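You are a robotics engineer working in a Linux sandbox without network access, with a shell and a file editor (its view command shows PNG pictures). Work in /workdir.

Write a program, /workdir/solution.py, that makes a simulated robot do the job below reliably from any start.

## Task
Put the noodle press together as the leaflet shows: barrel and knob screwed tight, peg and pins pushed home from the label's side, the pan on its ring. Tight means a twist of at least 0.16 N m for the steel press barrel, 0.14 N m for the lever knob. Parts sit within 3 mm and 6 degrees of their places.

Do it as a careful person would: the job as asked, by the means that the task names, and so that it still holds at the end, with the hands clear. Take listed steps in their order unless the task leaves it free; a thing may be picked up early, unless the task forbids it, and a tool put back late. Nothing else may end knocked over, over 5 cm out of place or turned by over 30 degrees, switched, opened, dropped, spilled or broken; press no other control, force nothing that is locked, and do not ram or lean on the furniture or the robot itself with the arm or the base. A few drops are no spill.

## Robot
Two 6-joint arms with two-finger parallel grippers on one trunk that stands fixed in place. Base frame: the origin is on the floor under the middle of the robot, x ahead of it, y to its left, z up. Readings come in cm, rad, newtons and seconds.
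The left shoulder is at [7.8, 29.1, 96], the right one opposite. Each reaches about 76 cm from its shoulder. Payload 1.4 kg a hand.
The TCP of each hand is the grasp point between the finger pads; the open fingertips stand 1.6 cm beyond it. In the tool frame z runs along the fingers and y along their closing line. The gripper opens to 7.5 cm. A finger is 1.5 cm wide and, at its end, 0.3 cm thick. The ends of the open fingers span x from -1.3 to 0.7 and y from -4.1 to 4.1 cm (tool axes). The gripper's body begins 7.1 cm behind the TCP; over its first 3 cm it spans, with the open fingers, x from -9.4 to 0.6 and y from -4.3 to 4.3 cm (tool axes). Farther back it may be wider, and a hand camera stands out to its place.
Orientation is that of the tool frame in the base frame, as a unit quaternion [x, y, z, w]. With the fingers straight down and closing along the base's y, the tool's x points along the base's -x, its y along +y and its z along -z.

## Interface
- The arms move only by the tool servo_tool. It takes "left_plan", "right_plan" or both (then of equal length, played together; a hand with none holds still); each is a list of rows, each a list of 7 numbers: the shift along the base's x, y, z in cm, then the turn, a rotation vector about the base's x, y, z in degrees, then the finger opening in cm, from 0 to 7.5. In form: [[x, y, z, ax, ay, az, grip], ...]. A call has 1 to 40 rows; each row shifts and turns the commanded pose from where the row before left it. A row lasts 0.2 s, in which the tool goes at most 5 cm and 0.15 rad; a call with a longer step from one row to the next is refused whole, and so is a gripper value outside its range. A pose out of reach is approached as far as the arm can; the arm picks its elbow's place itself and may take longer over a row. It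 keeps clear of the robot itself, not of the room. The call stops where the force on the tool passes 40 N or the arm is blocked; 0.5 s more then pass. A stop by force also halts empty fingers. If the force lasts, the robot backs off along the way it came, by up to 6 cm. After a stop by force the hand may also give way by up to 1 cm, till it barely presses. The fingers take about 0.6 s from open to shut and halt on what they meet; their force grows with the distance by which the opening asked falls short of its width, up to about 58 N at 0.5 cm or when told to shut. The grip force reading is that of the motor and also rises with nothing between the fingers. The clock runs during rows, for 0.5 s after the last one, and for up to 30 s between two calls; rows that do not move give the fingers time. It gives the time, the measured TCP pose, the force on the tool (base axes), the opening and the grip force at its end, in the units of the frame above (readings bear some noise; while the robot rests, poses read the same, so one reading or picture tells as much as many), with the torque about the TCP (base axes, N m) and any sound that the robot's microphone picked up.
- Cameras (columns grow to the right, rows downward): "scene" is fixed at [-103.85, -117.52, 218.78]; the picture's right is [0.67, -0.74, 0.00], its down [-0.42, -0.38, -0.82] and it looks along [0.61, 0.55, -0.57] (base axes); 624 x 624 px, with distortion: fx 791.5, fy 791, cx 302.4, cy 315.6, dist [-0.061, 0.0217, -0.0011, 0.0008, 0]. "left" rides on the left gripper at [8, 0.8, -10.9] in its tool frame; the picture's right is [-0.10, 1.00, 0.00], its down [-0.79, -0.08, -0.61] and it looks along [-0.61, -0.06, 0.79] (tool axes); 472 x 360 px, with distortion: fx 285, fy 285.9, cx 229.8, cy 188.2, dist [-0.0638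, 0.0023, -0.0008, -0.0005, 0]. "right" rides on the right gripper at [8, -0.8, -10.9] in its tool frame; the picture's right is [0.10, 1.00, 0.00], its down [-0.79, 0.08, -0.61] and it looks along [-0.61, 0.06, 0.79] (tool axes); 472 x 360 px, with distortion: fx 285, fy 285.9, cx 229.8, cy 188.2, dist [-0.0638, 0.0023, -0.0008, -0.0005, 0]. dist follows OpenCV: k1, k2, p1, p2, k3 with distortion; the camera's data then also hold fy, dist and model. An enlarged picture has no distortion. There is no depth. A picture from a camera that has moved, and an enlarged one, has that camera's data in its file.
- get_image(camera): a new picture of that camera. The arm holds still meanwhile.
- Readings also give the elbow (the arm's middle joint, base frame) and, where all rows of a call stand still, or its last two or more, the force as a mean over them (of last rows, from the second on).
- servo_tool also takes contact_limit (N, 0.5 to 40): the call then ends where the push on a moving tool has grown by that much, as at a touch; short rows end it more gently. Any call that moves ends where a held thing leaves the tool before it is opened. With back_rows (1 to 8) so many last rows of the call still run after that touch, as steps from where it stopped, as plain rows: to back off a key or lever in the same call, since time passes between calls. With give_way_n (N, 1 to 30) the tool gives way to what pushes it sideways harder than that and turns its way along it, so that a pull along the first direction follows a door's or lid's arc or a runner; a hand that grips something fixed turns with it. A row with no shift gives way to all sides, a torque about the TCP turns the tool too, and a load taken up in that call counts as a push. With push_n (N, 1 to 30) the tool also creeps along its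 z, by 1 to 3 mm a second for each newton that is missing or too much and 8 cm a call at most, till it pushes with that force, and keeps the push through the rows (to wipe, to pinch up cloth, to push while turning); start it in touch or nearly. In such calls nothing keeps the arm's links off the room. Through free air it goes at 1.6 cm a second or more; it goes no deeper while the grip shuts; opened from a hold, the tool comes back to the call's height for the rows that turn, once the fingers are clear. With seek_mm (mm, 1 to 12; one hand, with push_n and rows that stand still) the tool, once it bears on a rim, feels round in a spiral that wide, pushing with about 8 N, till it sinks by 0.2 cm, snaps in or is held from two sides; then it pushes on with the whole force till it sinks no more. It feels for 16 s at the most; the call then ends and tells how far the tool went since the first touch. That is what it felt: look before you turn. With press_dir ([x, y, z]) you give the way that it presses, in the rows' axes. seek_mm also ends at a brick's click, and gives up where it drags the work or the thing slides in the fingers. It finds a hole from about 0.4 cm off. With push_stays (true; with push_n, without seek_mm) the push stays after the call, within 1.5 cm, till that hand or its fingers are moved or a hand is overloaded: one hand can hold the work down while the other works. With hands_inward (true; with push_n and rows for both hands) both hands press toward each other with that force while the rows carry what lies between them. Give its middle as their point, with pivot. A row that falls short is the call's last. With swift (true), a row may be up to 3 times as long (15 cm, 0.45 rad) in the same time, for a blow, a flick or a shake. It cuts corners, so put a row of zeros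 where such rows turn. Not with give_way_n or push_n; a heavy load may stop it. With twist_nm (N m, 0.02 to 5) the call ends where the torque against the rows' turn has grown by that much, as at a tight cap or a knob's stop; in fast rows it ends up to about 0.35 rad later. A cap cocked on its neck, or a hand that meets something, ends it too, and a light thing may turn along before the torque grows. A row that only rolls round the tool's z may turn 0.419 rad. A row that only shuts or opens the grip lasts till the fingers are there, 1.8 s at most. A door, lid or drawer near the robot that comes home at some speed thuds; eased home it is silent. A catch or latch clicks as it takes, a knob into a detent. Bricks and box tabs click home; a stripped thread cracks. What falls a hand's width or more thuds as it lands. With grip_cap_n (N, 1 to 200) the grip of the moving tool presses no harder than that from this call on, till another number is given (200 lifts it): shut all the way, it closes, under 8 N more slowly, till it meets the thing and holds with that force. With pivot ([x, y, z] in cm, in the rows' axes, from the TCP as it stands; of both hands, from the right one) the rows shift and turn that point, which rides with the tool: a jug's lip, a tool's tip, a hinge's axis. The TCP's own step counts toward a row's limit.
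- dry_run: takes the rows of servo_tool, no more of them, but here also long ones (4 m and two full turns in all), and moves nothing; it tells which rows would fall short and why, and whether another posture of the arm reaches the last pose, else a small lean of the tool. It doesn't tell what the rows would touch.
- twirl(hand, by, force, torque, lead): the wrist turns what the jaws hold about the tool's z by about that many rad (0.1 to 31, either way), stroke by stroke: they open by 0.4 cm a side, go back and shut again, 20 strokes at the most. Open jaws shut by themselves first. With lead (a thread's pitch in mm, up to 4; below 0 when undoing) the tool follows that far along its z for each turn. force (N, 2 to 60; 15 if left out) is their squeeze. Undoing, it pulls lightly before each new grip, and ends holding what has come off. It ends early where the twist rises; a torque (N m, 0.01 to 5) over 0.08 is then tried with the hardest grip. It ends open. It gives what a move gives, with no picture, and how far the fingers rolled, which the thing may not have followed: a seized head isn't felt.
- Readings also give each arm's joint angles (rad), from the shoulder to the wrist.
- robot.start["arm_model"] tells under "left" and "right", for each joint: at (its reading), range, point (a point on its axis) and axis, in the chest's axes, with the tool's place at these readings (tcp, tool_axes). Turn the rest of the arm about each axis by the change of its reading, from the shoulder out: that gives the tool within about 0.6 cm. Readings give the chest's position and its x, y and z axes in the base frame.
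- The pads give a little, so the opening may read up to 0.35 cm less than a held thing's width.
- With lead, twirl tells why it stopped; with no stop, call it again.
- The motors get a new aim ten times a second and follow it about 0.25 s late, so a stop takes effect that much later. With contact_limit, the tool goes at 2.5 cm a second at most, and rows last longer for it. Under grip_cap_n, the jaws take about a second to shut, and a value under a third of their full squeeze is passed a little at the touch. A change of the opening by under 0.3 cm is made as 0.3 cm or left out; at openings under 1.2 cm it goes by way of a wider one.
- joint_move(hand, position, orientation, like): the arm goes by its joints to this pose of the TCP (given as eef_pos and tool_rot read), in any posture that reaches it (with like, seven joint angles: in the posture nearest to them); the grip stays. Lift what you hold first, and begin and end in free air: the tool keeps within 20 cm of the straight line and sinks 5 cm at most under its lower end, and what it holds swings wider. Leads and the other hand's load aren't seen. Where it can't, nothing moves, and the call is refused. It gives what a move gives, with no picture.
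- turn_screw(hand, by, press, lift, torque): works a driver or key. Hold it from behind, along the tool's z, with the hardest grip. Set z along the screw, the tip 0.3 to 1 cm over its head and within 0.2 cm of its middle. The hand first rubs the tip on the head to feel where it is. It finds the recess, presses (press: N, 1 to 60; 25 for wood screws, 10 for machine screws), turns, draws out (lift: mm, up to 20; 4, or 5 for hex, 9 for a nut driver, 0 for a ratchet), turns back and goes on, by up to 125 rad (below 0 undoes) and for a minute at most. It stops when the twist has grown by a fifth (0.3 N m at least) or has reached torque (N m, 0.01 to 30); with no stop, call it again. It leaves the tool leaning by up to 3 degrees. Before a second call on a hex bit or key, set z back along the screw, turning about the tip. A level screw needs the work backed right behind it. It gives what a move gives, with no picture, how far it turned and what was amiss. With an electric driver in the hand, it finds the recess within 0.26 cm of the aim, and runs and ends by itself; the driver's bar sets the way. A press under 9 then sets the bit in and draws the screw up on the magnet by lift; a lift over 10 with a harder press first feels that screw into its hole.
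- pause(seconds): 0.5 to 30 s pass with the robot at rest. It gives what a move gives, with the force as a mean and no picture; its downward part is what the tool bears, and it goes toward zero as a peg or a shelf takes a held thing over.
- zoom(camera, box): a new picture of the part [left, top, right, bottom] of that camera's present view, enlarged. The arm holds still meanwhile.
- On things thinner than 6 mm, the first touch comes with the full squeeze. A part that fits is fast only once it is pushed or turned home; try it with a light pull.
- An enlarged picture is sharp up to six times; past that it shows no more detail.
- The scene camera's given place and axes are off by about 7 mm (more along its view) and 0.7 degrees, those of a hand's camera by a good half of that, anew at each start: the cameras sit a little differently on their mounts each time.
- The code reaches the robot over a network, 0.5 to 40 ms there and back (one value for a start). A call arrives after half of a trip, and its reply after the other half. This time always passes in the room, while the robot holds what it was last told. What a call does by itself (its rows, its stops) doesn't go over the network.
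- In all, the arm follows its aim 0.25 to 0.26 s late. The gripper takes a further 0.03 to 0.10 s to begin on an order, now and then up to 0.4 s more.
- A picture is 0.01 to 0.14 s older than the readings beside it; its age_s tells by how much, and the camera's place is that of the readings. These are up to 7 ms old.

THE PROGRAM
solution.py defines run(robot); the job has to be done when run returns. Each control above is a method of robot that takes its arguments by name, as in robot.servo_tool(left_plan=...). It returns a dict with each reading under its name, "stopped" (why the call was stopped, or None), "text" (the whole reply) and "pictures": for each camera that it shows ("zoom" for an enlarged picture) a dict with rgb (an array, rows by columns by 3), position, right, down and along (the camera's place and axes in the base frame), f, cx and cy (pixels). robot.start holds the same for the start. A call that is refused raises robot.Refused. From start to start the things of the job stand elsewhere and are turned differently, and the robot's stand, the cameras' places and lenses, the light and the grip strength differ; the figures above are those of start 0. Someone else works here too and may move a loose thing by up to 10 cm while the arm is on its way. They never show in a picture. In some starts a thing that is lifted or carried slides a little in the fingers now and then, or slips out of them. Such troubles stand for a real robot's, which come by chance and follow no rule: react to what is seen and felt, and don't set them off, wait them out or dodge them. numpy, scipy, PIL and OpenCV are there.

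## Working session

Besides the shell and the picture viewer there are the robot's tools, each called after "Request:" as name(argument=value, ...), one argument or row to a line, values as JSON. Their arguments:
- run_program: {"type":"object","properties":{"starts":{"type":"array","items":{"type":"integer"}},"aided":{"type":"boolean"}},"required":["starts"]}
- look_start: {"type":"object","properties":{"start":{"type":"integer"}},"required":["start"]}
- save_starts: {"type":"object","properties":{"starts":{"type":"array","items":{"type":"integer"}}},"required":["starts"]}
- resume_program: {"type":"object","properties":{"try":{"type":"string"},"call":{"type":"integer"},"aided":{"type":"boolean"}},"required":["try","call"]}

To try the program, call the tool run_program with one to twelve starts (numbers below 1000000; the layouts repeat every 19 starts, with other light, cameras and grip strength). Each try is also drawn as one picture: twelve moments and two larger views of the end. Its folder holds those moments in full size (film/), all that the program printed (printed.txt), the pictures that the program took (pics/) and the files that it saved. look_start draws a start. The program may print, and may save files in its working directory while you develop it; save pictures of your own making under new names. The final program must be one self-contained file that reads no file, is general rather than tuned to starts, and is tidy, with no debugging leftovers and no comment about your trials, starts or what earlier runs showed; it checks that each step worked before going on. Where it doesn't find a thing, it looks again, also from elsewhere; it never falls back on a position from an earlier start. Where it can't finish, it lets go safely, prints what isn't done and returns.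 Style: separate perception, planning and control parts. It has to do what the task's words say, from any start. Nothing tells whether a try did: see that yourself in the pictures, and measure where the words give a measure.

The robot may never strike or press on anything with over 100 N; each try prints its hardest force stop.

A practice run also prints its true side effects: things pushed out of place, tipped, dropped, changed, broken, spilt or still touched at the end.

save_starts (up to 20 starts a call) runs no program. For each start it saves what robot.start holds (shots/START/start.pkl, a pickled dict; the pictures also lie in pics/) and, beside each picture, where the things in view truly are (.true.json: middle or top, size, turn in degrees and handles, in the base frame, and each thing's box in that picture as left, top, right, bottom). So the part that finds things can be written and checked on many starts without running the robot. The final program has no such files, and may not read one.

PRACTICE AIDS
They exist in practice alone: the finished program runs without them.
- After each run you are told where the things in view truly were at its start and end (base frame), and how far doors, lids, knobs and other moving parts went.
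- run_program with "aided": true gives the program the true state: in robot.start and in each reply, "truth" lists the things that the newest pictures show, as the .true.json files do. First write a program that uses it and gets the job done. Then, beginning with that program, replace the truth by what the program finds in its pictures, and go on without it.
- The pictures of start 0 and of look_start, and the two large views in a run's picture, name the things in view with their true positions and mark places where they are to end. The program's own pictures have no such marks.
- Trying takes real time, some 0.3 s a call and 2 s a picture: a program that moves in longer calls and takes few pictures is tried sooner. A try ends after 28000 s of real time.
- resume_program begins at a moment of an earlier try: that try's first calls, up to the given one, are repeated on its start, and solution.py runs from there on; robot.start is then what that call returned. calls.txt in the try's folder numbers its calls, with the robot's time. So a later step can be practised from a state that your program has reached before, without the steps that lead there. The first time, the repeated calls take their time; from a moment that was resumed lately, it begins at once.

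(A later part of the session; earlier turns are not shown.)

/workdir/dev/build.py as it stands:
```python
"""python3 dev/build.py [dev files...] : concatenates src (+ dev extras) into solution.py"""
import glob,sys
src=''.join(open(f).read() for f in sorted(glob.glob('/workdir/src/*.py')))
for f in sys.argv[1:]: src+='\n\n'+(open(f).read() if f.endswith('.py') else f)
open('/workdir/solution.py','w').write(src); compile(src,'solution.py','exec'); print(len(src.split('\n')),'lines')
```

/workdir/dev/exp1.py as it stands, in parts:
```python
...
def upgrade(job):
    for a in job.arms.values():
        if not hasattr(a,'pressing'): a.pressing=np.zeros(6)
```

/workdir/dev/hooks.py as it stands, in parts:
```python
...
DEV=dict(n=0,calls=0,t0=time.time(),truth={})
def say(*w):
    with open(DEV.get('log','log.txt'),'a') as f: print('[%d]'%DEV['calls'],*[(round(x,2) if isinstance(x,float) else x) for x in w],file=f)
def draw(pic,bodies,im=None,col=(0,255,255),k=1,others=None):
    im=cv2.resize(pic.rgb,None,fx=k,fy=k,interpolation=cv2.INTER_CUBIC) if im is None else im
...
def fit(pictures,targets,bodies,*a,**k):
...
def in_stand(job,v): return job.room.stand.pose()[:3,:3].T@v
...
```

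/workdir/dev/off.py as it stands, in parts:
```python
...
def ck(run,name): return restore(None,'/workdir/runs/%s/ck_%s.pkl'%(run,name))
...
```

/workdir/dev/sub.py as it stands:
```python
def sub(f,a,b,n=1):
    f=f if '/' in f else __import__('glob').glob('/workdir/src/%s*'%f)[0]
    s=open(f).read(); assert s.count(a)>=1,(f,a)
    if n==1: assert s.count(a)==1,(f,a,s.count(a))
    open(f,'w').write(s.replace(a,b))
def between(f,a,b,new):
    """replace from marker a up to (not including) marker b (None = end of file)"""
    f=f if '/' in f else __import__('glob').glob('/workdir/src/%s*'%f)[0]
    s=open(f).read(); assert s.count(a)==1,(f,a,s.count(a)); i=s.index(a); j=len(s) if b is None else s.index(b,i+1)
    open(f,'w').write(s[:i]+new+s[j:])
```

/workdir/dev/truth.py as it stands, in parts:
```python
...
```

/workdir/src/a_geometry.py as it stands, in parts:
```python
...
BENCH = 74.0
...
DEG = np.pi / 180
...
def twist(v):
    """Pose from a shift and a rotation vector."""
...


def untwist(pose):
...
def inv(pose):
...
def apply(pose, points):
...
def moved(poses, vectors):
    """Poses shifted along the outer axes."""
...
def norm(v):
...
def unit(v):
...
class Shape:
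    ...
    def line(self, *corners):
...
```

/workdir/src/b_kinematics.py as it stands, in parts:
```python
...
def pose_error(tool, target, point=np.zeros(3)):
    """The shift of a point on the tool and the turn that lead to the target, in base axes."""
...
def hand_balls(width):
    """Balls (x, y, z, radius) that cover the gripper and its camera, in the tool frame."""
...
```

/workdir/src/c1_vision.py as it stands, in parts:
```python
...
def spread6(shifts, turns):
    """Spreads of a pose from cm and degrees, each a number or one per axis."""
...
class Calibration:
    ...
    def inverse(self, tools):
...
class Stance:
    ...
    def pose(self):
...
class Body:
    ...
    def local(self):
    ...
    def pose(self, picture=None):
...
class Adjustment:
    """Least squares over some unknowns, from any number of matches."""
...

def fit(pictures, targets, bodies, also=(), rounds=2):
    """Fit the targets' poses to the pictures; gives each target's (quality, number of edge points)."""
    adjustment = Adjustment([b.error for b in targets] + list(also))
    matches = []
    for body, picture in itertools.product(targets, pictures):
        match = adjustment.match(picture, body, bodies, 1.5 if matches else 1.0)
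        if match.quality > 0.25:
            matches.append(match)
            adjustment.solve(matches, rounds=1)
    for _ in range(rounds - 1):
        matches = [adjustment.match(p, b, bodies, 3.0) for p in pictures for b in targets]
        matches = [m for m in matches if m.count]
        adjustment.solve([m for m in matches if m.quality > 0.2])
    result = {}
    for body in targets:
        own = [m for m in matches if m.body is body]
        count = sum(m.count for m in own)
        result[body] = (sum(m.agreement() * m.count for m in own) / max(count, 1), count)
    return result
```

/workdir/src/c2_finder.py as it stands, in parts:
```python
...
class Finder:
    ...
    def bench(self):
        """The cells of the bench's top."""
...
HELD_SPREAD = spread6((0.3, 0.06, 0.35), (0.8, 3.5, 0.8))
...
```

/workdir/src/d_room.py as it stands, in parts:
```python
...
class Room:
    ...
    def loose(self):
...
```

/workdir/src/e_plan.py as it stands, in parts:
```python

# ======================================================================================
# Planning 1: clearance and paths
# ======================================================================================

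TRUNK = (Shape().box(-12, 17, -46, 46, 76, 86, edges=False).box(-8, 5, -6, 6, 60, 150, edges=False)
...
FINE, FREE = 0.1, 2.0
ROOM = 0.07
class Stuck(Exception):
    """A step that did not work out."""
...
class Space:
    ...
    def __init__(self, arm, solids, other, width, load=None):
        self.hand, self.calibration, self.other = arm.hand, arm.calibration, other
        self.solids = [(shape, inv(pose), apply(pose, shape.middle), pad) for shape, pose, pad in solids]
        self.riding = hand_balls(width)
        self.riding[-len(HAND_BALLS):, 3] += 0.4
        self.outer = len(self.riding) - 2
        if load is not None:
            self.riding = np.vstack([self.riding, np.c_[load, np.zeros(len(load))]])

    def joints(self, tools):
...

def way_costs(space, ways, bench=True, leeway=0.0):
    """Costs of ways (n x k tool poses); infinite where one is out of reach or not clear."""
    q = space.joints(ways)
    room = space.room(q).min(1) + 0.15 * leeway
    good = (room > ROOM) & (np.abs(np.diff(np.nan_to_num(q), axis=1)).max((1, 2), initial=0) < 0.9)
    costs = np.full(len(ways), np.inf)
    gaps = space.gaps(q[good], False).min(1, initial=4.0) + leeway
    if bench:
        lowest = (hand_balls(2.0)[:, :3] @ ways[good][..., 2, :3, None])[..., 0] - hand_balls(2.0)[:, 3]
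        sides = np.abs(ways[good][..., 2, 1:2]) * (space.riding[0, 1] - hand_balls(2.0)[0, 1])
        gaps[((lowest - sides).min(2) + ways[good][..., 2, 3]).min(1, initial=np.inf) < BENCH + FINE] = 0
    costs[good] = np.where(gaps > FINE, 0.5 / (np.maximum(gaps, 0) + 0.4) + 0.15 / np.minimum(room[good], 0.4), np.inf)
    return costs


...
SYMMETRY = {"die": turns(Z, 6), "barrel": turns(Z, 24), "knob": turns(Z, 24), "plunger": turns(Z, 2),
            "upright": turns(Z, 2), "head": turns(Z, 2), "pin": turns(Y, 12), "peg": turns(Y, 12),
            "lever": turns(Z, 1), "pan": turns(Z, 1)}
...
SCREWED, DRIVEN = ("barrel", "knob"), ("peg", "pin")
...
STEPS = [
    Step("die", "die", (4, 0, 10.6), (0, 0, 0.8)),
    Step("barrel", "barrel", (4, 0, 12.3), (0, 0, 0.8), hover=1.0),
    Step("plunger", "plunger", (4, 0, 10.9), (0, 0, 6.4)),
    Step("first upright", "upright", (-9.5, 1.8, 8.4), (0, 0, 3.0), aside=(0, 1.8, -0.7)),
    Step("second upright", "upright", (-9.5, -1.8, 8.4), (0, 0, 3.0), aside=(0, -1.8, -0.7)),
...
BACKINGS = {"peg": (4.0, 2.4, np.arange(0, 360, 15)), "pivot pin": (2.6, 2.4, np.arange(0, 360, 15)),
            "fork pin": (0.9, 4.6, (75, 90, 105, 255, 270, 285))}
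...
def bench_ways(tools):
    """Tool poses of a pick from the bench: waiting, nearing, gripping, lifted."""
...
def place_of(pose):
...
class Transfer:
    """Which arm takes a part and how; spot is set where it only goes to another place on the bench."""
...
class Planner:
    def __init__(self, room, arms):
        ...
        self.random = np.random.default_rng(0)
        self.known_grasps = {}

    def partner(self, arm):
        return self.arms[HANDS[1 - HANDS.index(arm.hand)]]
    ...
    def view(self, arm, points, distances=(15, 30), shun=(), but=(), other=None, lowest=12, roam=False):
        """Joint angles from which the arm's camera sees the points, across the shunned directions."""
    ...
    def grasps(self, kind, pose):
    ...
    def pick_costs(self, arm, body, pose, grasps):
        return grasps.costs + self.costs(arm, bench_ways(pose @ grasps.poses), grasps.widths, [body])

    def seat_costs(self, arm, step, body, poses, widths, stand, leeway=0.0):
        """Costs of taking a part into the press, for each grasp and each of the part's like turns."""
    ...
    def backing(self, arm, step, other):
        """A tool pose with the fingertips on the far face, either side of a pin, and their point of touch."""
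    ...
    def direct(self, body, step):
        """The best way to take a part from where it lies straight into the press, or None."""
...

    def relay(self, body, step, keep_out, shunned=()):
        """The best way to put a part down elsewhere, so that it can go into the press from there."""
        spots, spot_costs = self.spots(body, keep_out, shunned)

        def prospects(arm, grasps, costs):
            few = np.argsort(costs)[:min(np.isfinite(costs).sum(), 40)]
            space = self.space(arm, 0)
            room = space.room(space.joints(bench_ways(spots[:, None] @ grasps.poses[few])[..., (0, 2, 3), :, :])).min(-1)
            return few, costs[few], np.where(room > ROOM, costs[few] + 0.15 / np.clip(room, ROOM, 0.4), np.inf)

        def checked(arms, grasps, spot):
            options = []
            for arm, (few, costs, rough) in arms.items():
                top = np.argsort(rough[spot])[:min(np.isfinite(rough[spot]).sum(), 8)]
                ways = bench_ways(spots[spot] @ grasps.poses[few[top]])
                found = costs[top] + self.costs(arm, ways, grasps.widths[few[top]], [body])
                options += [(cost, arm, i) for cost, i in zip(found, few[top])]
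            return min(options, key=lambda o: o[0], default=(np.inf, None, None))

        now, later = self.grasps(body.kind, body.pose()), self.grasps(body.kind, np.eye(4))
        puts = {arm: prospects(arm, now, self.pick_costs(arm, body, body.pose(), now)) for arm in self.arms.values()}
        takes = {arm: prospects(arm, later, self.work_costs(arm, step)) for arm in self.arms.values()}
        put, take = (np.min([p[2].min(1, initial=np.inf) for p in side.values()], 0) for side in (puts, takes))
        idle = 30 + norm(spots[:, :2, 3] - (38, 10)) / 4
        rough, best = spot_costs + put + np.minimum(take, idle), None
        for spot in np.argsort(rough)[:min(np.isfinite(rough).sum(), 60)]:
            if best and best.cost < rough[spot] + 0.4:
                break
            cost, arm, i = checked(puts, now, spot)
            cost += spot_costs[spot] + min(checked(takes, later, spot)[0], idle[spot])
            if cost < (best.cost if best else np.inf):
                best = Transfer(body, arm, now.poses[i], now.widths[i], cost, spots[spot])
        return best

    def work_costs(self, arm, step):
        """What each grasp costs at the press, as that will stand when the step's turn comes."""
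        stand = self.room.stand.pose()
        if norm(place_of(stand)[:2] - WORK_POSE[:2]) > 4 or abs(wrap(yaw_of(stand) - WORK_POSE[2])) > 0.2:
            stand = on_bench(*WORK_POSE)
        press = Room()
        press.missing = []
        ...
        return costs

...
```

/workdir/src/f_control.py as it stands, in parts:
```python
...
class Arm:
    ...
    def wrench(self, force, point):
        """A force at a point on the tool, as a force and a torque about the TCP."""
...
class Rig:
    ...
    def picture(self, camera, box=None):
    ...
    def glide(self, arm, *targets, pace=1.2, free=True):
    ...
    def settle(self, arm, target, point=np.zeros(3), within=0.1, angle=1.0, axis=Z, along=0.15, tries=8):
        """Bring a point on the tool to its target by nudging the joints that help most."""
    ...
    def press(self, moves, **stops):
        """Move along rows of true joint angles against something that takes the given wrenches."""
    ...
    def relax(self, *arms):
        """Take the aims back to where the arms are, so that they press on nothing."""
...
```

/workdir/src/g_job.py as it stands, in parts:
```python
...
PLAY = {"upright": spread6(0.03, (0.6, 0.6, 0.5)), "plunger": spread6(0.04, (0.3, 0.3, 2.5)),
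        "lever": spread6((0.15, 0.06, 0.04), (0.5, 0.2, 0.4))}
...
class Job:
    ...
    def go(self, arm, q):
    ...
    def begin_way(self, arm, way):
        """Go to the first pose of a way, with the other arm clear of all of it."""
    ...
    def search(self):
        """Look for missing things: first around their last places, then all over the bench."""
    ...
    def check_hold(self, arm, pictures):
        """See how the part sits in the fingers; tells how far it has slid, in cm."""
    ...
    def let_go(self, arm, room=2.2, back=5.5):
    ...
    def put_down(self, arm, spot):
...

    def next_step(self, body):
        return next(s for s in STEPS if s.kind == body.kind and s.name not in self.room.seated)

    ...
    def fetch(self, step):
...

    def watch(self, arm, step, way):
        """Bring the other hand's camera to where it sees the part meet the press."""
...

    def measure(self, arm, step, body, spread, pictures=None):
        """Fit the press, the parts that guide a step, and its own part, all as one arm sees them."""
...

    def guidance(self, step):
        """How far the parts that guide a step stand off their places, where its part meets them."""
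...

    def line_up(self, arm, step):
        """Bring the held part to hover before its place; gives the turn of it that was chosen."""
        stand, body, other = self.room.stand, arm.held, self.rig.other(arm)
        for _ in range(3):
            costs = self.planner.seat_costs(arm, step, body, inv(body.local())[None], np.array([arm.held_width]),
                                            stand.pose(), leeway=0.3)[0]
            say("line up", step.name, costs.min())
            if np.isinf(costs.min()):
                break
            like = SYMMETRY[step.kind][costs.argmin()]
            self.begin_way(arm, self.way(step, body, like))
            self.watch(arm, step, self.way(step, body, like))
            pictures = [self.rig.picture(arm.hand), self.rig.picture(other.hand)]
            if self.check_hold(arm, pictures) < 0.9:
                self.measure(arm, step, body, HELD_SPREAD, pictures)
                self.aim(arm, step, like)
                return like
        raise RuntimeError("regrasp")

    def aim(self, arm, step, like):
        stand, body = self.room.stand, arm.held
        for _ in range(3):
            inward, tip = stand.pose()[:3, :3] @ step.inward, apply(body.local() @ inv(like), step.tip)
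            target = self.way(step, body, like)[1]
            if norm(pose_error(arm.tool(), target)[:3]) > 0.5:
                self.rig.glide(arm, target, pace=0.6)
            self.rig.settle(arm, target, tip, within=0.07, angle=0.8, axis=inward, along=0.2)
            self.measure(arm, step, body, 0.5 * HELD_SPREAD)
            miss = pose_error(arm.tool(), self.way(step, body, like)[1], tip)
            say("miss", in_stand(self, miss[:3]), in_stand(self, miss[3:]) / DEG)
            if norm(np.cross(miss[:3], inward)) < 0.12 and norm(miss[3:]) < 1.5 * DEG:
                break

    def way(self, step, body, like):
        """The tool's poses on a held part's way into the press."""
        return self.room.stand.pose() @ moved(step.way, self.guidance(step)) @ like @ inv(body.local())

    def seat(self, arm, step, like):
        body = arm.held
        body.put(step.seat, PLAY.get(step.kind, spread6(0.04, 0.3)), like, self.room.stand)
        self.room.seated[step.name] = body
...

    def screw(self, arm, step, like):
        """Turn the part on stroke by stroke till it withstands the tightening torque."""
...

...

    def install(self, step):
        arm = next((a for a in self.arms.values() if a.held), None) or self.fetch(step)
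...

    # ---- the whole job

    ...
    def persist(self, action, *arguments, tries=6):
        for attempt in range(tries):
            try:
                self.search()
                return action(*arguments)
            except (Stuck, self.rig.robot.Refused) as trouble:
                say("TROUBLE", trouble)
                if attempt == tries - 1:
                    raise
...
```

```bash
cd /workdir && cat > /tmp/ed2.py <<'E'
exec(open('/workdir/dev/sub.py').read())
between('e_plan','def way_costs(','''

# ======================================================================================
# Planning 2''','''def bench_gaps(tools, width):
    """How far the hand stays above the bench; the fingers may be as low as their balls allow when narrow."""
    balls = hand_balls(2.0)
    lowest = ((balls[:, :3] @ tools[..., 2, :3, None])[..., 0] - balls[:, 3]).min(-1)
    return tools[..., 2, 3] + lowest - np.abs(tools[..., 2, 1]) * (width - 2.0) / 2 - BENCH


def way_costs(space, ways, leeway=0.0):
    """Costs of ways (n x k tool poses); infinite where one is out of reach or not clear."""
    q = space.joints(ways)
    room = space.room(q).min(1) + min(0.15 * leeway, 0.05)
    good = (room > ROOM) & (np.abs(np.diff(np.nan_to_num(q), axis=1)).max((1, 2), initial=0) < 0.9)
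    good &= bench_gaps(ways, space.width).min(1) + leeway > FINE
    costs = np.full(len(ways), np.inf)
    gaps = space.gaps(q[good], False).min(1, initial=4.0) + leeway
    costs[good] = np.where(gaps > FINE, 0.5 / (np.maximum(gaps, 0) + 0.4) + 0.15 / np.minimum(room[good], 0.4), np.inf)
    return costs
''')
sub('e_plan','"""How far the hand stays above the bench; the fingers may be as low as their balls allow when narrow."""','"""How far the hand stays above the bench."""')
sub('e_plan','self.hand, self.calibration, self.other = arm.hand, arm.calibration, other','self.hand, self.calibration, self.other, self.width = arm.hand, arm.calibration, other, width')
between('e_plan','    def relay(self','    def work_costs(','''    def relay(self, body, step, keep_out, shunned=()):
        """The best way to put a part down elsewhere, so that it can go into the press from there."""
        spots, spot_costs = self.spots(body, keep_out, shunned)
        if not len(spots):
            return None

        def prospects(arm, poses, widths, costs, leeway=0.0):
            costs = np.where(bench_gaps(spots[0] @ poses, 2.0) + leeway > FINE, costs, np.inf)
            few = np.argsort(costs)[:min(np.isfinite(costs).sum(), 40)]
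            space = self.space(arm, 0)
            room = space.room(space.joints(bench_ways(spots[:, None] @ poses[few])[..., (0, 2, 3), :, :])).min(-1)
            rough = np.where(room > ROOM, costs[few] + 0.15 / np.clip(room, ROOM, 0.4), np.inf)
            return arm, poses[few], widths[few], costs[few], leeway, rough

        def checked(arms, spot):
            options = [(np.inf, None, None, None)]
            for arm, poses, widths, costs, leeway, rough in arms:
                top = np.argsort(rough[spot])[:min(np.isfinite(rough[spot]).sum(), 8)]
                found = costs[top] + self.costs(arm, bench_ways(spots[spot] @ poses[top]), widths[top], [body], leeway=leeway)
                options += [(cost, arm, poses[i], widths[i]) for cost, i in zip(found, top)]
            return min(options, key=lambda o: o[0])

        if isinstance(body.carrier, Arm):
            puts = [prospects(body.carrier, inv(body.local())[None], np.array([body.carrier.held_width]), np.zeros(1), 0.6)]
        else:
            now = self.grasps(body.kind, body.pose())
            puts = [prospects(a, now.poses, now.widths, self.pick_costs(a, body, body.pose(), now)) for a in self.arms.values()]
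        later = self.grasps(body.kind, np.eye(4))
        takes = [prospects(a, later.poses, later.widths, self.work_costs(a, step)) for a in self.arms.values()]
        put, take = (np.min([p[-1].min(1, initial=np.inf) for p in side], 0) for side in (puts, takes))
        idle = 30 + norm(spots[:, :2, 3] - (38, 10)) / 4
        rough, best = spot_costs + put + np.minimum(take, idle), None
        for spot in np.argsort(rough)[:min(np.isfinite(rough).sum(), 60)]:
            if best and best.cost < rough[spot] + 0.4:
                break
            cost, arm, grasp, width = checked(puts, spot)
            cost += spot_costs[spot] + min(checked(takes, spot)[0], idle[spot])
            if cost < (best.cost if best else np.inf):
                best = Transfer(body, arm, grasp, width, cost, spots[spot])
        return best

''')
sub('e_plan','''        return grasps.costs + self.costs(arm, bench_ways(pose @ grasps.poses), grasps.widths, [body])''',
'''        costs = grasps.costs + self.unrest * self.random.random(len(grasps.costs))
        return costs + self.costs(arm, bench_ways(pose @ grasps.poses), grasps.widths, [body])''')
sub('e_plan','''        self.known_grasps = {}
''','''        self.known_grasps = {}
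        self.unrest = 0.0
''')
between('g_job','    def line_up(self','    def screw(self','''    def line_up(self, arm, step):
        """Bring the held part to wait before its place; gives the turn of it that was chosen."""
        stand, body, other = self.room.stand, arm.held, self.rig.other(arm)
        for _ in range(3):
            costs = self.planner.seat_costs(arm, step, body, inv(body.local())[None], np.array([arm.held_width]),
                                            stand.pose(), leeway=0.7 if step.kind in DRIVEN else 0.3)[0]
            say("line up", step.name, costs.min())
            if np.isinf(costs.min()):
                break
            like = SYMMETRY[step.kind][costs.argmin()]
            self.begin_way(arm, stand.pose() @ step.route @ like @ inv(body.local()))
            self.watch(arm, step.stages[0], like)
            pictures = [self.rig.picture(arm.hand), self.rig.picture(other.hand)]
            if self.check_hold(arm, pictures) < 1.2:
                self.measure(arm, step.stages[0], body, HELD_SPREAD, pictures)
                return like
        self.put_away(arm)
        raise Stuck("the %s sits badly in the fingers" % body.kind)

    def aim(self, arm, step, like, aside=np.zeros(3)):
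        """Bring the held part to hover right before its place."""
        stand, body = self.room.stand, arm.held
        for _ in range(3):
            inward, tip = stand.pose()[:3, :3] @ step.inward, apply(body.local() @ inv(like), step.tip)
            target = moved(self.way(step, body, like)[1], aside)
            if norm(pose_error(arm.tool(), target)[:3]) > 0.5:
                self.rig.glide(arm, target, pace=0.6)
            self.rig.settle(arm, target, tip, within=0.07, angle=0.8, axis=inward, along=0.2)
            self.measure(arm, step, body, 0.5 * HELD_SPREAD)
            miss = pose_error(arm.tool(), moved(self.way(step, body, like)[1], aside), tip)
            say("miss", in_stand(self, miss[:3]), in_stand(self, miss[3:]) / DEG)
            if norm(np.cross(miss[:3], inward)) < 0.12 and norm(miss[3:]) < 1.5 * DEG:
                break

    def way(self, step, body, like):
        """The tool's poses on a held part's way into the press."""
        return self.room.stand.pose() @ moved(step.way, self.guidance(step)) @ like @ inv(body.local())

    def push_in(self, arm, step, like, firm=4.0):
        """Advance the part with as much force as it takes; gives how far it stays short of its seat."""
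        inward, tip = self.room.stand.pose()[:3, :3] @ step.inward, apply(arm.held.local() @ inv(like), step.tip)
        goal, force = self.way(step, arm.held, like)[-1], 0.0
        miss = pose_error(arm.tool(), goal, tip)[:3]
        for _ in range(24):
            before = miss @ inward
            entered = before < step.depth - 0.4
            aim = max(before - 1.2 if entered else step.depth - 0.8, -0.25)
            target = moved(goal, -aim * inward) if entered else moved(arm.tool(), miss - aim * inward)
            self.rig.press({arm: (self.rig.line(arm, [target], 0.4), arm.wrench(force * inward, tip))})
            miss = pose_error(arm.tool(), goal, tip)[:3]
            short = miss @ inward
            say("push", round(force, 1), "at", in_stand(self, -miss), in_stand(self, pose_error(goal, arm.tool())[3:]) / DEG, "F", in_stand(self, arm.force))
            most = firm if short < 0.2 else 24.0 if short < step.depth - 0.4 else 12.0
            astray = short > step.depth - 0.4 and norm(np.cross(miss, inward)) > 0.25
            if before - short < 0.1 and (astray or force >= most) or short < 0.3 and not firm:
                break
            force = np.clip(force + min(5 * (short - aim - 0.15), 4) + 4 * (short < 0.2), 0, max(most, force))
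        return short

    def back_up(self, arm, step, like):
        """Bring the other hand's fingertips to the far face of the press; gives its pose and their point."""
        other, stand = self.rig.other(arm), self.room.stand
        way, inward = self.way(step, arm.held, like), stand.pose()[:3, :3] @ step.inward
        tool, touch = self.planner.backing(other, step, arm.calibration.inverse(way[1:]))
        other.grip = BACKINGS[step.name][1]
        self.go(other, other.calibration.inverse(moved(tool, 4.0 * inward)))
        self.rig.glide(other, moved(tool, 1.5 * inward), pace=0.8)
        other.stance.slack.spread = spread6(0.3, 0.4)
        seen = fit([self.rig.picture(other.hand)], [stand, *self.room.seated.values()], self.room.bodies, [other.stance.slack], fixed=True)
        say("backer", [(round(q, 2), n) for q, n in seen.values()], other.stance.slack.value, (inv(stand.pose()) @ tool)[:3, :3].T.ravel())
        tool = tool @ inv(twist(other.stance.slack.value))
        self.rig.glide(other, moved(tool, 0.3 * inward), pace=0.5)
        self.rig.settle(other, moved(tool, 0.2 * inward), touch, within=0.25, angle=2.0, axis=inward, along=0.15, tries=3)
        return tool, touch

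    def drive(self, arm, step, like):
        """Push a peg or pin in while the other hand pushes back; gives how far it stays short of its seat."""
        other, body = self.rig.other(arm), arm.held
        inward, tip = self.room.stand.pose()[:3, :3] @ step.inward, apply(body.local() @ inv(like), step.tip)
        goal = self.way(step, body, like)[-1]
        tool, touch = self.back_up(arm, step, like)
        force, balance, sliding = 0.0, 0.0, 0.0
        short = pose_error(arm.tool(), goal, tip)[:3] @ inward
        try:
            for _ in range(50):
                before, target = short, moved(goal, -max(short - (0.7 if short > step.depth else 0.5), -0.3) * inward)
                self.rig.press({arm: (self.rig.line(arm, [target], 0.3), arm.wrench(force * inward, tip)),
                                other: (other.joints()[None], other.wrench(-max(force + balance, 0) * inward, touch))})
                miss = pose_error(arm.tool(), goal, tip)[:3]
                yielded = pose_error(tool, other.tool(), touch)[:3] @ inward
                short = miss @ inward + yielded * (force > 3)
                say("drive", force, balance, "at", in_stand(self, -miss), in_stand(self, pose_error(goal, arm.tool())[3:]) / DEG, "F", in_stand(self, arm.force),
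                    "back", in_stand(self, pose_error(tool, other.tool(), touch)[:3]), "F", in_stand(self, other.force))
                balance = np.clip(balance + 4 * (yielded - np.clip(yielded, -0.15, 0.15)) * (force > 0), -3, 5)
                most = max(sliding + 6, 12) if short < 0.25 else 30 if short < step.depth - 1.0 else 18
                stalled = before - short < 0.2
                if stalled and force >= most or norm(np.cross(miss, inward)) > 0.8 or yielded > 1.2:
                    break
                force, sliding = force + 2.0 * stalled, force if short > 0.5 else sliding
        except Halted:
            pass
        self.rig.relax(arm, other)
        self.rig.glide(other, moved(other.tool(), 4.0 * inward), free=False)
        return short

''')
between('g_job','    def install(self','    # ---- the whole job','''    def enter(self, arm, step, like, last):
        """Take the held part through one stage of its way, with new aims as long as it stays on the rim."""
        for attempt in range(4):
            inward = self.room.stand.pose()[:3, :3] @ step.inward
            self.aim(arm, step, like, np.cross(inward, self.planner.random.normal(size=3)) * 0.04 * attempt)
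            short = self.drive(arm, step, like) if step.kind in DRIVEN else self.push_in(arm, step, like, 4.0 * last)
            say("inserted", step.name, "short by", short)
            if short < max(step.depth - (1.0 if step.kind in DRIVEN else 0.45), 0.25):
                return
            self.rig.glide(arm, moved(arm.tool(), (short - step.depth - 0.5) * inward), pace=0.3, free=False)
            self.watch(arm, step, like)
        raise Stuck("the %s does not go in" % step.name)

    def inspect(self, arm, step, like):
        """Let go of a part in the press and look at it; gives its twist off its seat."""
        body = arm.held
        body.put(step.seat, np.ones(6), like, self.room.stand)
        self.room.seated[step.name] = body
        self.let_go(arm, 0.9, 4.0)
        if step.kind in SCREWED + DRIVEN:
            self.watch(arm, step, like, apply(step.seat, body.shape.middle if step.kind in SCREWED else np.zeros(3)))
        self.measure(arm, step, body, SEATED_SPREAD.get(step.kind, spread6(0.3, 3)))
        off = untwist(inv(step.seat) @ body.local() @ inv(like))
        say("inspect", step.name, off[:3], off[3:] / DEG)
        return off

    def install(self, step):
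        arm = next((a for a in self.arms.values() if a.held), None) or self.fetch(step)
        body, like = arm.held, self.line_up(arm, step)
        if step.kind in SCREWED:
            self.aim(arm, step, like)
            self.screw(arm, step, like)
        else:
            for stage in step.stages:
                if stage is not step.stages[0]:
                    self.watch(arm, stage, like)
                self.enter(arm, stage, like, stage is step)
        self.inspect(arm, step, like)
        body.put(step.seat, PLAY.get(step.kind, spread6(0.04, 0.3)), like, self.room.stand)

''')
between('g_job','    def watch(self','    def measure(','''    def watch(self, arm, step, like, point=None):
        """Bring the other hand's camera to where it sees the part meet the press, or a point of the press."""
        other, stand = self.rig.other(arm), self.room.stand
        way = self.way(step, arm.held, like) if arm.held else np.array([arm.tool()] * 2)
        tip = apply(stand.pose(), apply(step.way[1], step.tip) if point is None else point)
        points = tip - np.outer([0.0, 0.7, 1.7], stand.pose()[:3, :3] @ step.inward)
        other.grip = 0.0
        shun = [unit(tip - (way[1] @ arm.camera)[:3, 3]), 0.6 * stand.pose()[:3, :3] @ step.inward]
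        but = [self.room.seated.get(step.name)]
        self.go(other, self.planner.view(other, points, (16, 40), shun, but, arm.calibration.inverse(way)))

''')
sub('g_job','''    def next_step(self, body):''','''    def put_away(self, arm):
        transfer = self.planner.relay(arm.held, self.next_step(arm.held), place_of(self.room.stand.pose())[None])
        if transfer is None:
            raise Stuck("no place for the " + arm.held.kind)
        self.put_down(arm, transfer.spot)

    def next_step(self, body):''')
sub('g_job','''

def say(''','''SEATED_SPREAD = {"peg": spread6((0.05, 0.8, 0.05), 0.5), "pin": spread6((0.08, 0.8, 0.08), 0.8)}


def say(''')
sub('g_job','''                say("TROUBLE", trouble)''','''                say("TROUBLE", trouble)
                self.planner.unrest += 0.5''')
sub('g_job','''        for attempt in range(tries):
            try:
                self.search()''','''        self.planner.unrest = 0.0
        for attempt in range(tries):
            try:
                self.search()''')
sub('c1_vision','''def fit(pictures, targets, bodies, also=(), rounds=2):
    """Fit the targets' poses to the pictures; gives each target's (quality, number of edge points)."""
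    adjustment = Adjustment([b.error for b in targets] + list(also))''','''def fit(pictures, targets, bodies, also=(), rounds=2, fixed=False):
    """Fit the targets' poses, unless they are fixed, and other unknowns to the pictures.

    Gives each target's quality of fit and number of edge points."""
    adjustment = Adjustment([b.error for b in targets if not fixed] + list(also))''')
sub('/workdir/dev/exp1.py','''        if not hasattr(a,'pressing'): a.pressing=np.zeros(6)''','''        if not hasattr(a,'pressing'): a.pressing=np.zeros(6)
    job.planner.unrest=0.0''')
E
python3 /tmp/ed2.py && python3 dev/build.py dev/hooks.py dev/exp1.py && cat > /tmp/p3.py <<'E'
exec(open('/workdir/dev/off.py').read())
import time
for run in ['023_start1','023_start16','023_start3','023_start14','023_start12']:
    job=ck(run,'second_upright'); P=job.planner; P.unrest=0
    for step in STEPS[5:]:
        b=[b for b in job.room.loose() if b.kind==step.kind][0]; t0=time.time()
        t=P.direct(b,step); r=None if t else P.relay(b,step,place_of(job.room.stand.pose())[None])
        t=t or r
        print(run,step.name,place_of(b.pose()),t and (t.arm.hand,round(t.cost,1),t.grasp[:3,2],t.spot is not None and place_of(t.spot)),'%.1fs'%(time.time()-t0))
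        b.put(step.seat,np.ones(6),None,job.room.stand); job.room.seated[step.name]=b
E
python3 /tmp/p3.py 2>&1 | sed 's/np.float64//g'
```

```text
2617 lines
023_start1 peg [45.28 -1.26  0.08] ('right', (5.3), array([ 0.  ,  0.17, -0.98]), array([ 33.  , -24.55,   3.14])) 0.3s
023_start1 lever [40.63 72.92 -1.58] ('left', (1.6), array([-0.5 ,  0.  , -0.87]), False) 0.0s
023_start1 pivot pin [ 48.08 -19.24  -2.12] ('left', (2.6), array([ 0.  ,  0.77, -0.64]), False) 0.0s
023_start1 fork pin [ 53.98 -11.96  -1.99] ('left', (3.0), array([ 0.  ,  0.64, -0.77]), False) 0.0s
023_start1 head block [67.99  1.25  0.28] None 0.1s
023_start1 knob [ 40.56 -18.07  -0.04] ('left', (4.1), array([ 0.25, -0.43, -0.87]), array([43.5, 45.5,  0. ])) 0.5s
023_start1 pan [58.77 65.93  0.08] ('left', (6.1), array([ 0.32,  0.56, -0.77]), array([43.66, 74.23,  0.39])) 0.3s
023_start16 peg [29.03 -4.99 -3.09] ('right', (4.6), array([ 0.  ,  0.17, -0.98]), array([ 33.18, -27.82,  -2.75])) 0.2s
023_start16 lever [47.97 56.08  2.36] ('left', (1.6), array([-0.5 ,  0.  , -0.87]), False) 0.0s
023_start16 pivot pin [ 42.78 -16.52   0.19] ('right', (4.1), array([ 0.  ,  0.34, -0.94]), array([ 36.16, -25.16,  -2.36])) 0.3s
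023_start16 fork pin [33.34 58.65  1.56] ('left', (3.8), array([ 0.  ,  0.34, -0.94]), False) 0.0s
023_start16 head block [ 50.09 -20.71   2.32] ('right', (3.5), array([ 0.  , -0.17, -0.98]), array([ 36.  , -28.  ,   0.79])) 0.2s
023_start16 knob [70.86 -7.26  0.17] None 0.3s
023_start16 pan [61.28 62.42  0.82] ('left', (6.2), array([ 0.64, -0.  , -0.77]), array([37.66, 62.23,  0.39])) 0.2s
023_start3 peg [47.87 -9.72  0.27] ('left', (4.7), array([ 0.  , -0.5 , -0.87]), array([36.18, 48.68, -2.75])) 0.2s
023_start3 lever [57.01 54.72 -2.75] ('left', (1.8), array([-0.64,  0.  , -0.77]), False) 0.0s
023_start3 pivot pin [ 30.93 -10.55  -1.75] ('right', (4.3), array([ 0.,  0., -1.]), array([ 39.16, -26.66,  -2.36])) 0.2s
023_start3 fork pin [37.31  0.24 -1.57] None 0.2s
023_start3 head block [54.98 -9.78 -0.15] ('right', (5.5), array([ 0.  ,  0.34, -0.94]), array([ 51.  , -11.5 ,   0.39])) 0.1s
023_start3 knob [ 40.53 -13.4    0.07] ('left', (4.4), array([ 0.48, -0.13, -0.87]), array([51., 47.,  0.])) 0.5s
023_start3 pan [44.81 64.05  1.94] ('left', (6.8), array([ 0.17, -0.3 , -0.94]), array([46.66, 62.23,  0.39])) 0.5s
023_start14 peg [23.89 11.58  3.14] ('left', (4.5), array([ 0.  , -0.17, -0.98]), array([30.94, 65.56,  0.79])) 0.2s
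023_start14 lever [37.56 -8.68 -1.57] ('left', (3.4), array([ 0.17,  0.  , -0.98]), array([36.  , 63.5 , -0.79])) 0.2s
023_start14 pivot pin [ 47.37 -16.09   0.79] ('right', (4.2), array([ 0.,  0., -1.]), array([ 36.  , -21.61,   3.14])) 0.3s
023_start14 fork pin [45.02 -7.43 -1.21] ('left', (3.3), array([ 0.  ,  0.34, -0.94]), False) 0.0s
023_start14 head block [61.2  12.56  0.16] None 0.1s
023_start14 knob [65.35 -9.09 -0.13] ('right', (4.9), array([ 0.62,  0.17, -0.77]), array([46.5, 15.5,  0. ])) 0.4s
023_start14 pan [46.75 73.43  1.92] ('left', (4.3), array([ 0.  , -0.77, -0.64]), array([29.84, 48.27, -2.75])) 0.3s
023_start12 peg [28.52 69.86 -3.14] ('left', (3.1), array([ 0.,  0., -1.]), False) 0.0s
023_start12 lever [35.85 63.5  -1.96] ('left', (1.6), array([-0.5 ,  0.  , -0.87]), False) 0.0s
023_start12 pivot pin [25.04 -4.34 -2.1 ] ('left', (4.7), array([ 0.  , -0.17, -0.98]), array([37.66, 46.84, -2.36])) 0.2s
023_start12 fork pin [ 42.82 -25.55  -0.65] ('right', (4.3), array([ 0.  ,  0.34, -0.94]), array([38.75,  5.78, -1.18])) 0.3s
023_start12 head block [ 63.97 -24.63   2.9 ] None 0.1s
023_start12 knob [ 25.86 -18.39   0.21] ('right', (4.2), array([ 0.09,  0.33, -0.94]), array([40.5,  5. ,  0. ])) 0.6s
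023_start12 pan [51.98 52.1  -2.35] ('left', (1.2), array([ 0.  ,  0.64, -0.77]), False) 0.2s
```

Request:
resume_program(
  try="023_start3",
  call=385,
)

```text
start 3: the program ran to its end; ended at 1098 s after 224 calls; force stops 0; side effects: none; picture: runs/025_start3/film.png
truly, at the start (base frame, cm): noodle press stand middle [55.5, 28.0, 83.9], turned -90.0 degrees; brass noodle die middle [36.5, 18.5, 75.2], turned -77.0 degrees; forked plunger middle [68.1, 19.8, 79.0], turned 118.0 degrees; press upright middle [69.3, 3.5, 82.5], turned -97.0 degrees; press upright middle [31.9, 8.1, 82.5], turned 28.0 degrees; head block middle [54.7, -10.1, 74.9], turned -9.0 degrees; press lever middle [43.8, 26.5, 75.3], turned -84.0 degrees; long wooden peg middle [46.8, -6.8, 74.6], turned 14.0 degrees; red-headed steel pin middle [39.0, 0.0, 75.6], turned -90.0 degrees; red-headed steel pin middle [32.6, -10.9, 74.6], turned -98.0 degrees; small noodle pan middle [48.6, 65.1, 76.0], turned 111.0 degrees; steel press barrel middle [38.1, 50.5, 76.5], turned 31.0 degrees; lever knob middle [40.3, -13.6, 75.7], turned -7.0 degrees; pin rest middle [39.5, 0.0, 75.0], turned -90.0 degrees; slotted block middle [57.0, 3.0, 75.3], turned -90.0 degrees
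truly, at the end (base frame, cm): noodle press stand middle [42.3, 24.1, 83.9], turned -162.0 degrees; brass noodle die middle [38.6, 22.9, 85.9], turned -102.0 degrees; forked plunger middle [38.6, 22.9, 90.0], turned -162.0 degrees; press upright middle [50.8, 28.7, 91.0], turned -162.0 degrees; press upright middle [51.9, 25.4, 91.0], turned 18.0 degrees; head block middle [54.7, -10.1, 74.9], turned -9.0 degrees; press lever middle [39.3, 23.1, 93.8], turned -162.0 degrees; long wooden peg middle [51.1, 27.8, 84.0], turned -162.0 degrees; red-headed steel pin middle [51.2, 27.7, 93.8], turned -161.0 degrees; small noodle pan middle [48.6, 65.1, 76.0], turned 111.0 degrees; steel press barrel middle [38.6, 22.9, 89.0], turned 140.0 degrees; lever knob middle [40.3, -13.6, 75.7], turned -7.0 degrees; pin rest middle [39.5, 0.0, 75.0], turned -90.0 degrees; slotted block middle [57.0, 3.0, 75.3], turned -90.0 degrees; noodle press leaflet middle [84.4, 24.0, 87.3], turned -94.0 degrees
Stuck('no way to take the pin')
END 609 8
```

```bash
cd /workdir && grep -v "^\[[0-9]*\] \(measure\|refind\)\|^  " runs/025_start3/log.txt | cut -c1-175 | sed 's/  */ /g; s/\[ /[/g'
```

```text
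[385] resumed /workdir/runs/023_start3/ck_second_upright.pkl
[385] relay peg left [36.18 48.68 -2.75] 4.71
[394] grip peg left 1.44 [0.03 -0.09 -0.05 -0. -0.01 -0. ]
[398] hold peg 0.79 0.11 [0.03 0.01 -0.1 0. -0.01 0.01] down [0.54 0. 0.84]
[405] fetch peg left 2.66 [0. 0.5 -0.87]
[413] grip peg left 1.44 [-0.12 0.03 0.07 0.01 0. -0.01]
[414] line up peg 0.75
[418] hold peg 0.76 0.26 [0.22 0.03 0.13 -0. -0. -0. ] down [-0.44 0.5 0.75]
[425] miss [0.34 -0.02 0.09] [0.53 -0.56 0.05]
[428] miss [0. -0.12 0. ] [0.3 0.21 0.08]
[431] backer [(0.55, 235), (0.0, 0), (0.0, 0), (0.0, 0), (0.73, 213), (0.83, 25)] [0.08 -0.02 -0.15 -0. -0. -0. ] [0.77 -0.64 0. 0. 0. 1. -0.64 -0.77 0. ]
[436] drive 0.0 0.0 at [-0.21 -8.29 -0. ] [-0.35 0.34 0.13] F [-5.16 -2.8 -2.39] back [-0.29 0.18 0.55] F [4.91 1.72 4.29]
[437] drive 0.0 0.0 at [-0.27 -8.09 -0.06] [-0.31 0.43 0.22] F [-4.06 -3.28 -2.4 ] back [-0.29 0.18 0.55] F [5.55 2.36 3.89]
[438] drive 2.0 0.0 at [-0.25 -7.93 -0.02] [-0.25 0.58 0.54] F [-3.43 -5.49 -2.2 ] back [-0.08 -0.2 0.56] F [3.52 3.25 3.1 ]
[439] drive 4.0 -0.2 at [-0.25 -7.81 0.03] [0.08 0.3 0.59] F [5.53 -5.23 0.87] back [-0.02 -0.29 0.58] F [2.41 4.99 2.31]
[440] drive 4.0 -0.75 at [-0.3 -7.71 -0.07] [-0.97 0.39 0.7 ] F [-3.27 -8.5 -1.31] back [-0.04 -0.27 0.57] F [5.8 5.33 3.9 ]
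[441] drive 6.0 -1.22 at [-0.36 -7.47 -0.14] [-0.4 0.27 0.82] F [0.09 -8.26 2.38] back [0.01 -0.34 0.6 ] F [-0.09 4.77 1.31]
[442] drive 6.0 -1.97 at [-0.36 -7.17 -0.15] [-0.32 0.34 1.02] F [-3.85 -10.2 -4.22] back [-0.02 -0.31 0.6 ] F [1.75 4.58 1.41]
[443] drive 6.0 -2.62 at [-0.31 -6.99 -0.07] [-0.3 -0.12 0.85] F [0.23 -8.08 -5.02] back [-0.04 -0.27 0.6 ] F [-0.31 3.16 0.41]
[444] drive 8.0 -3.0 at [-0.27 -6.43 -0.05] [-0.16 0.47 0.46] F [-3.46 -8.75 -2.91] back [0.02 -0.34 0.61] F [0.07 5.24 2.01]
[445] drive 8.0 -3.0 at [-0.25 -5.84 -0.06] [-0.44 0.56 0.17] F [-4.76 -10.43 -2.41] back [0.02 -0.34 0.61] F [-0.88 5.25 0.72]
[446] drive 8.0 -3.0 at [-0.27 -5.11 -0.02] [-0.17 0.27 0.51] F [-4.48 -10.84 -3.02] back [0.02 -0.34 0.61] F [-0.56 4.61 1.21]
[447] drive 8.0 -3.0 at [-0.27 -4.37 -0.01] [-0.15 0.19 0.31] F [-5.74 -10.2 -2.61] back [0.01 -0.34 0.61] F [1.4 4.17 1.81]
[448] drive 8.0 -3.0 at [-0.26 -3.69 -0. ] [-0.09 0.14 0.38] F [-5.87 -9.32 -2.91] back [0.01 -0.34 0.61] F [-0.31 4.74 2.11]
[449] drive 8.0 -3.0 at [-0.22 -3.01 0.01] [-0.34 0.31 0.3 ] F [-5.99 -9.38 -2.51] back [0.01 -0.34 0.61] F [-0.02 5.59 1.31]
[450] drive 8.0 -3.0 at [-0.25 -2.3 -0. ] [-0.17 0.39 0.42] F [-5.27 -10.04 -3.01] back [0.01 -0.34 0.61] F [0.39 5.25 1.61]
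[451] drive 8.0 -3.0 at [-0.26 -1.66 0.01] [-0.17 0.28 0.53] F [-5.71 -9.16 -2.71] back [0.01 -0.34 0.61] F [-0.21 5.66 0.71]
[452] drive 8.0 -3.0 at [-0.25 -0.95 0.04] [-0.03 0.24 0.54] F [-4.47 -9.89 -2.01] back [0.01 -0.34 0.61] F [0.45 5.12 0.81]
[453] drive 8.0 -3.0 at [-0.24 -0.19 0.04] [0.11 0.26 0.38] F [-4.85 -9.13 -3.01] back [0.01 -0.34 0.61] F [1.43 5.53 0.81]
[454] drive 8.0 -3.0 at [-0.24 0.01 -0.01] [-0.33 0.09 0.64] F [-5.55 -9.95 -2.21] back [0.01 -0.34 0.61] F [0.58 5.5 1.11]
[455] drive 10.0 -3.0 at [-0.19 0.19 0.06] [-0.19 -0.22 0.42] F [5.56 -9.88 2.26] back [0.07 -0.42 0.6 ] F [4.79 8.94 2.51]
[456] drive 10.0 -3.0 at [-0.18 0.2 0.04] [-0.22 0.02 0.37] F [0.16 -11.55 4.27] back [0.07 -0.42 0.6 ] F [5.46 9.35 2.91]
[457] drive 12.0 -3.0 at [-0.13 0.26 0.05] [-0.14 0.05 0.19] F [-0.86 -12.05 2.97] back [0.11 -0.48 0.61] F [4.38 8.97 3.21]
[458] drive 14.0 -3.0 at [-0.12 0.32 0.07] [-0.07 0.27 0.13] F [-1.08 -15.25 3.87] back [0.18 -0.57 0.65] F [-1.03 10.15 1.23]
[460] inserted peg short by -0.89
[467] inspect peg [-0. -0.17 -0.01] [0.16 -0. -0.04]
[467] CHECKPOINT peg real 870 s
[467] fetch lever left 1.77 [-0.64 0. -0.77]
[474] grip lever left 1.75 [0.03 0.05 -0.07 -0. 0. 0. ]
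[475] line up lever 0.78
[480] hold lever 0.69 0.17 [0.08 0.09 -0.03 -0. -0. -0.01] down [0.65 0. 0.76]
[490] miss [-0.12 -0.13 0.06] [-0.09 0.03 0.28]
[498] miss [-0.11 -0.18 0.12] [-0.24 -0.01 0.16]
[505] miss [0.02 0.07 0.07] [0.47 -0.26 -0.03]
[506] push 0.0 at [-0.03 -0.18 2.59] [-0.82 0.29 0.18] F [-3.39 2.12 1.61]
[507] push 0.0 at [0.1 0.01 1.49] [-0.12 0.01 0.22] F [-4.23 3.99 1.31]
[508] push 0.0 at [0.12 0.1 0.07] [-0.17 -0.35 0.07] F [0.2 0.88 1.9 ]
[508] inserted lever's end short by 0.07
[514] miss [0.1 -0.02 0.16] [-0.17 0.16 -0.4 ]
[515] push 0.0 at [0.13 0.01 1.61] [-0.04 -0.67 0.25] F [-0.38 -1.13 2.2 ]
[516] push 0.0 at [-0.1 -0.06 0.08] [-0.57 -0.35 0.06] F [2.02 -0.26 3.7 ]
[517] push 1.6 at [-0.09 -0.05 -0.04] [-0.18 0.39 0.13] F [-2.77 2.74 4.6 ]
[518] push 4.0 at [-0.07 0.04 -0.1 ] [-0.19 0.57 -0.04] F [0.66 -0.21 9. ]
[518] inserted lever short by -0.1
[523] inspect lever [-0.03 -0.01 0.03] [-0.66 0.27 0.31]
[523] CHECKPOINT lever real 953 s
[523] relay pin right [38.28 -27.75 -2.75] 4.25
[531] grip pin right 1.48 [0.01 -0.09 -0. -0.01 -0.02 0.01]
[534] hold pin 0.79 0.51 [-0.28 0.09 0.17 -0.01 0.05 0.01] down [-0.09 -0.01 1. ]
[540] fetch pivot pin left 2.45 [0. 0.77 -0.64]
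[549] grip pin left 1.44 [0. -0.16 -0.12 -0.01 -0.01 0.01]
[550] line up pivot pin 0.81
[556] hold pin 0.66 0.17 [0.1 0.03 -0.12 -0. 0.01 0. ] down [0.66 -0.49 0.57]
[567] miss [0.11 -0.08 -0.03] [0.29 0.18 -0.46]
[570] backer [(0.7, 129), (0.0, 0), (0.0, 0), (0.0, 0), (0.69, 331), (0.74, 116), (0.0, 0), (0.82, 29)] [-0.03 -0.07 0.03 0. -0. -0. ] [0.87 -0.5 0. 0. 0. 1
[575] drive 0.0 0.0 at [0.03 -5.36 -0. ] [-0.14 -0.18 0.08] F [-5.84 -2.87 0.51] back [-0.13 0.21 0.09] F [-1.27 -0.94 0.4 ]
[576] drive 0.0 0.0 at [0.08 -4.99 -0.12] [-0.13 -0.18 0.19] F [-5.08 -2.81 1.51] back [-0.13 0.21 0.09] F [-1.67 0.36 1.8 ]
[577] drive 0.0 0.0 at [0.03 -4.91 -0.1 ] [-0.15 -0.47 0.49] F [-2.71 -2.99 -0.1 ] back [-0.13 0.21 0.09] F [-2.31 -0.27 1.3 ]
[578] drive 2.0 0.0 at [0.07 -4.86 -0.12] [-0.01 -0.63 0.72] F [-5.52 -6.89 0.6 ] back [0.15 -0.27 0.08] F [1.6 2.2 1.9]
[579] drive 4.0 -0.5 at [0.08 -4.6 -0.04] [0.22 -0.71 0.57] F [6.14 -4. 0.68] back [0.19 -0.32 0.09] F [6.52 5.49 1.39]
[580] drive 4.0 -1.16 at [0.07 -4.1 -0.08] [-0.19 -0.3 0.51] F [-3.84 -6.93 0.2 ] back [0.19 -0.3 0.08] F [10.38 5.65 2.89]
[581] drive 4.0 -1.77 at [0.02 -3.58 -0.11] [0.11 -0.27 0.46] F [1.7 -5.55 1.89] back [0.18 -0.27 0.07] F [10.44 5.21 2.49]
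[582] drive 4.0 -2.26 at [-0.02 -3.17 -0.16] [-0.42 -0.57 0.78] F [-5.07 -6.19 -1.4 ] back [0.14 -0.23 0.13] F [-3.95 0.18 0.41]
[583] drive 4.0 -2.58 at [0.03 -2.75 -0.1 ] [-0.12 -0.52 0.62] F [-6.3 -6.09 0.4 ] back [0.14 -0.2 0.11] F [3.11 1.68 1.5 ]
[584] drive 4.0 -2.78 at [0.02 -2.21 -0.1 ] [0.23 -0.3 0.5 ] F [-5.49 -7.42 -0.7 ] back [0.1 -0.19 0.11] F [0.14 1.01 1.3 ]
[585] drive 4.0 -2.95 at [-0.01 -1.86 -0.14] [0.03 -0.46 0.62] F [-0.65 -6.86 -1.11] back [0.11 -0.18 0.09] F [2.64 1.85 1.4 ]
[586] drive 4.0 -3.0 at [-0.02 -1.62 -0.14] [-0.3 -0.47 0.72] F [-0.65 -6.54 -2.01] back [0.09 -0.17 0.07] F [10.88 3.37 3.28]
[587] drive 4.0 -3.0 at [-0.02 -1.47 -0.07] [-0.17 -0.49 0.61] F [4.86 -5.88 -1.32] back [0.09 -0.15 0.07] F [9.29 3.38 1.99]
[588] drive 6.0 -3.0 at [-0.02 -1.26 -0.03] [0.2 -0.51 0.61] F [-0.22 -10.6 4.69] back [0.15 -0.25 0.09] F [4.72 5.15 2.2 ]
[589] drive 6.0 -3.0 at [-0.03 -0.68 -0.03] [0.14 -0.12 0.25] F [-1.49 -6.57 2.6 ] back [0.12 -0.24 0.1 ] F [4.39 3.26 1.3 ]
[590] drive 6.0 -3.0 at [-0.04 0.12 0.04] [0.38 -0.14 0.14] F [-2.23 -7.48 2.5 ] back [0.11 -0.25 0.08] F [10.22 5.18 2.69]
[591] drive 6.0 -3.0 at [0.04 0.33 0.03] [0.12 0.15 0.03] F [-6.85 -7.38 0.1 ] back [0.08 -0.17 0.09] F [10.26 6.22 1.89]
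[592] drive 8.0 -3.0 at [0.06 0.38 0.08] [0.15 0.2 -0.04] F [2.16 -7.29 -0.51] back [0.16 -0.24 0.14] F [2.69 4.15 1.4 ]
[593] drive 10.0 -3.0 at [0.07 0.38 0.08] [0.11 0.31 -0.12] F [2.23 -6.46 -1.81] back [0.23 -0.32 0.21] F [-6.21 3.49 0.12]
[594] drive 12.0 -3.0 at [0.1 0.44 0.07] [0.06 0.34 -0.31] F [4.28 -6.95 -2.02] back [0.32 -0.48 0.22] F [-5.97 5.1 1.02]
[595] drive 12.0 -3.0 at [0.11 0.46 0.09] [0.26 0.07 -0.15] F [3.8 -8.69 -1.02] back [0.3 -0.49 0.17] F [3.85 7.56 2.2 ]
[597] inserted pivot pin short by -0.95
[604] inspect pivot pin [0.01 0.13 0.04] [0.21 -0. 0.05]
[604] CHECKPOINT pivot pin real 1124 s
[604] TROUBLE no way to take the pin
[605] TROUBLE no way to take the pin
[606] TROUBLE no way to take the pin
[607] TROUBLE no way to take the pin
[608] TROUBLE no way to take the pin
[609] TROUBLE no way to take the pin
[609] Traceback (most recent call last):
<run_path>.Stuck: no way to take the pin
```

```bash
cd /workdir && ls runs/025_start3/ | grep -i "fit_04[5-6]\|fit_06"; ls runs/025_start3/pics | tail -3; python3 -c "
import cv2,numpy as np
a=cv2.imread('runs/025_start3/fit_0467_peg.jpg'); b=cv2.imread('runs/025_start3/fit_0604_pin.jpg')
cv2.imwrite('/tmp/v.jpg',cv2.resize(np.vstack([a,b]),None,fx=1.5,fy=1.5,interpolation=cv2.INTER_CUBIC))"
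```

```text
fit_0467_peg.jpg
fit_0469_lever.jpg
fit_0604_pin.jpg
653_left.png
654_right.json
654_right.png
```

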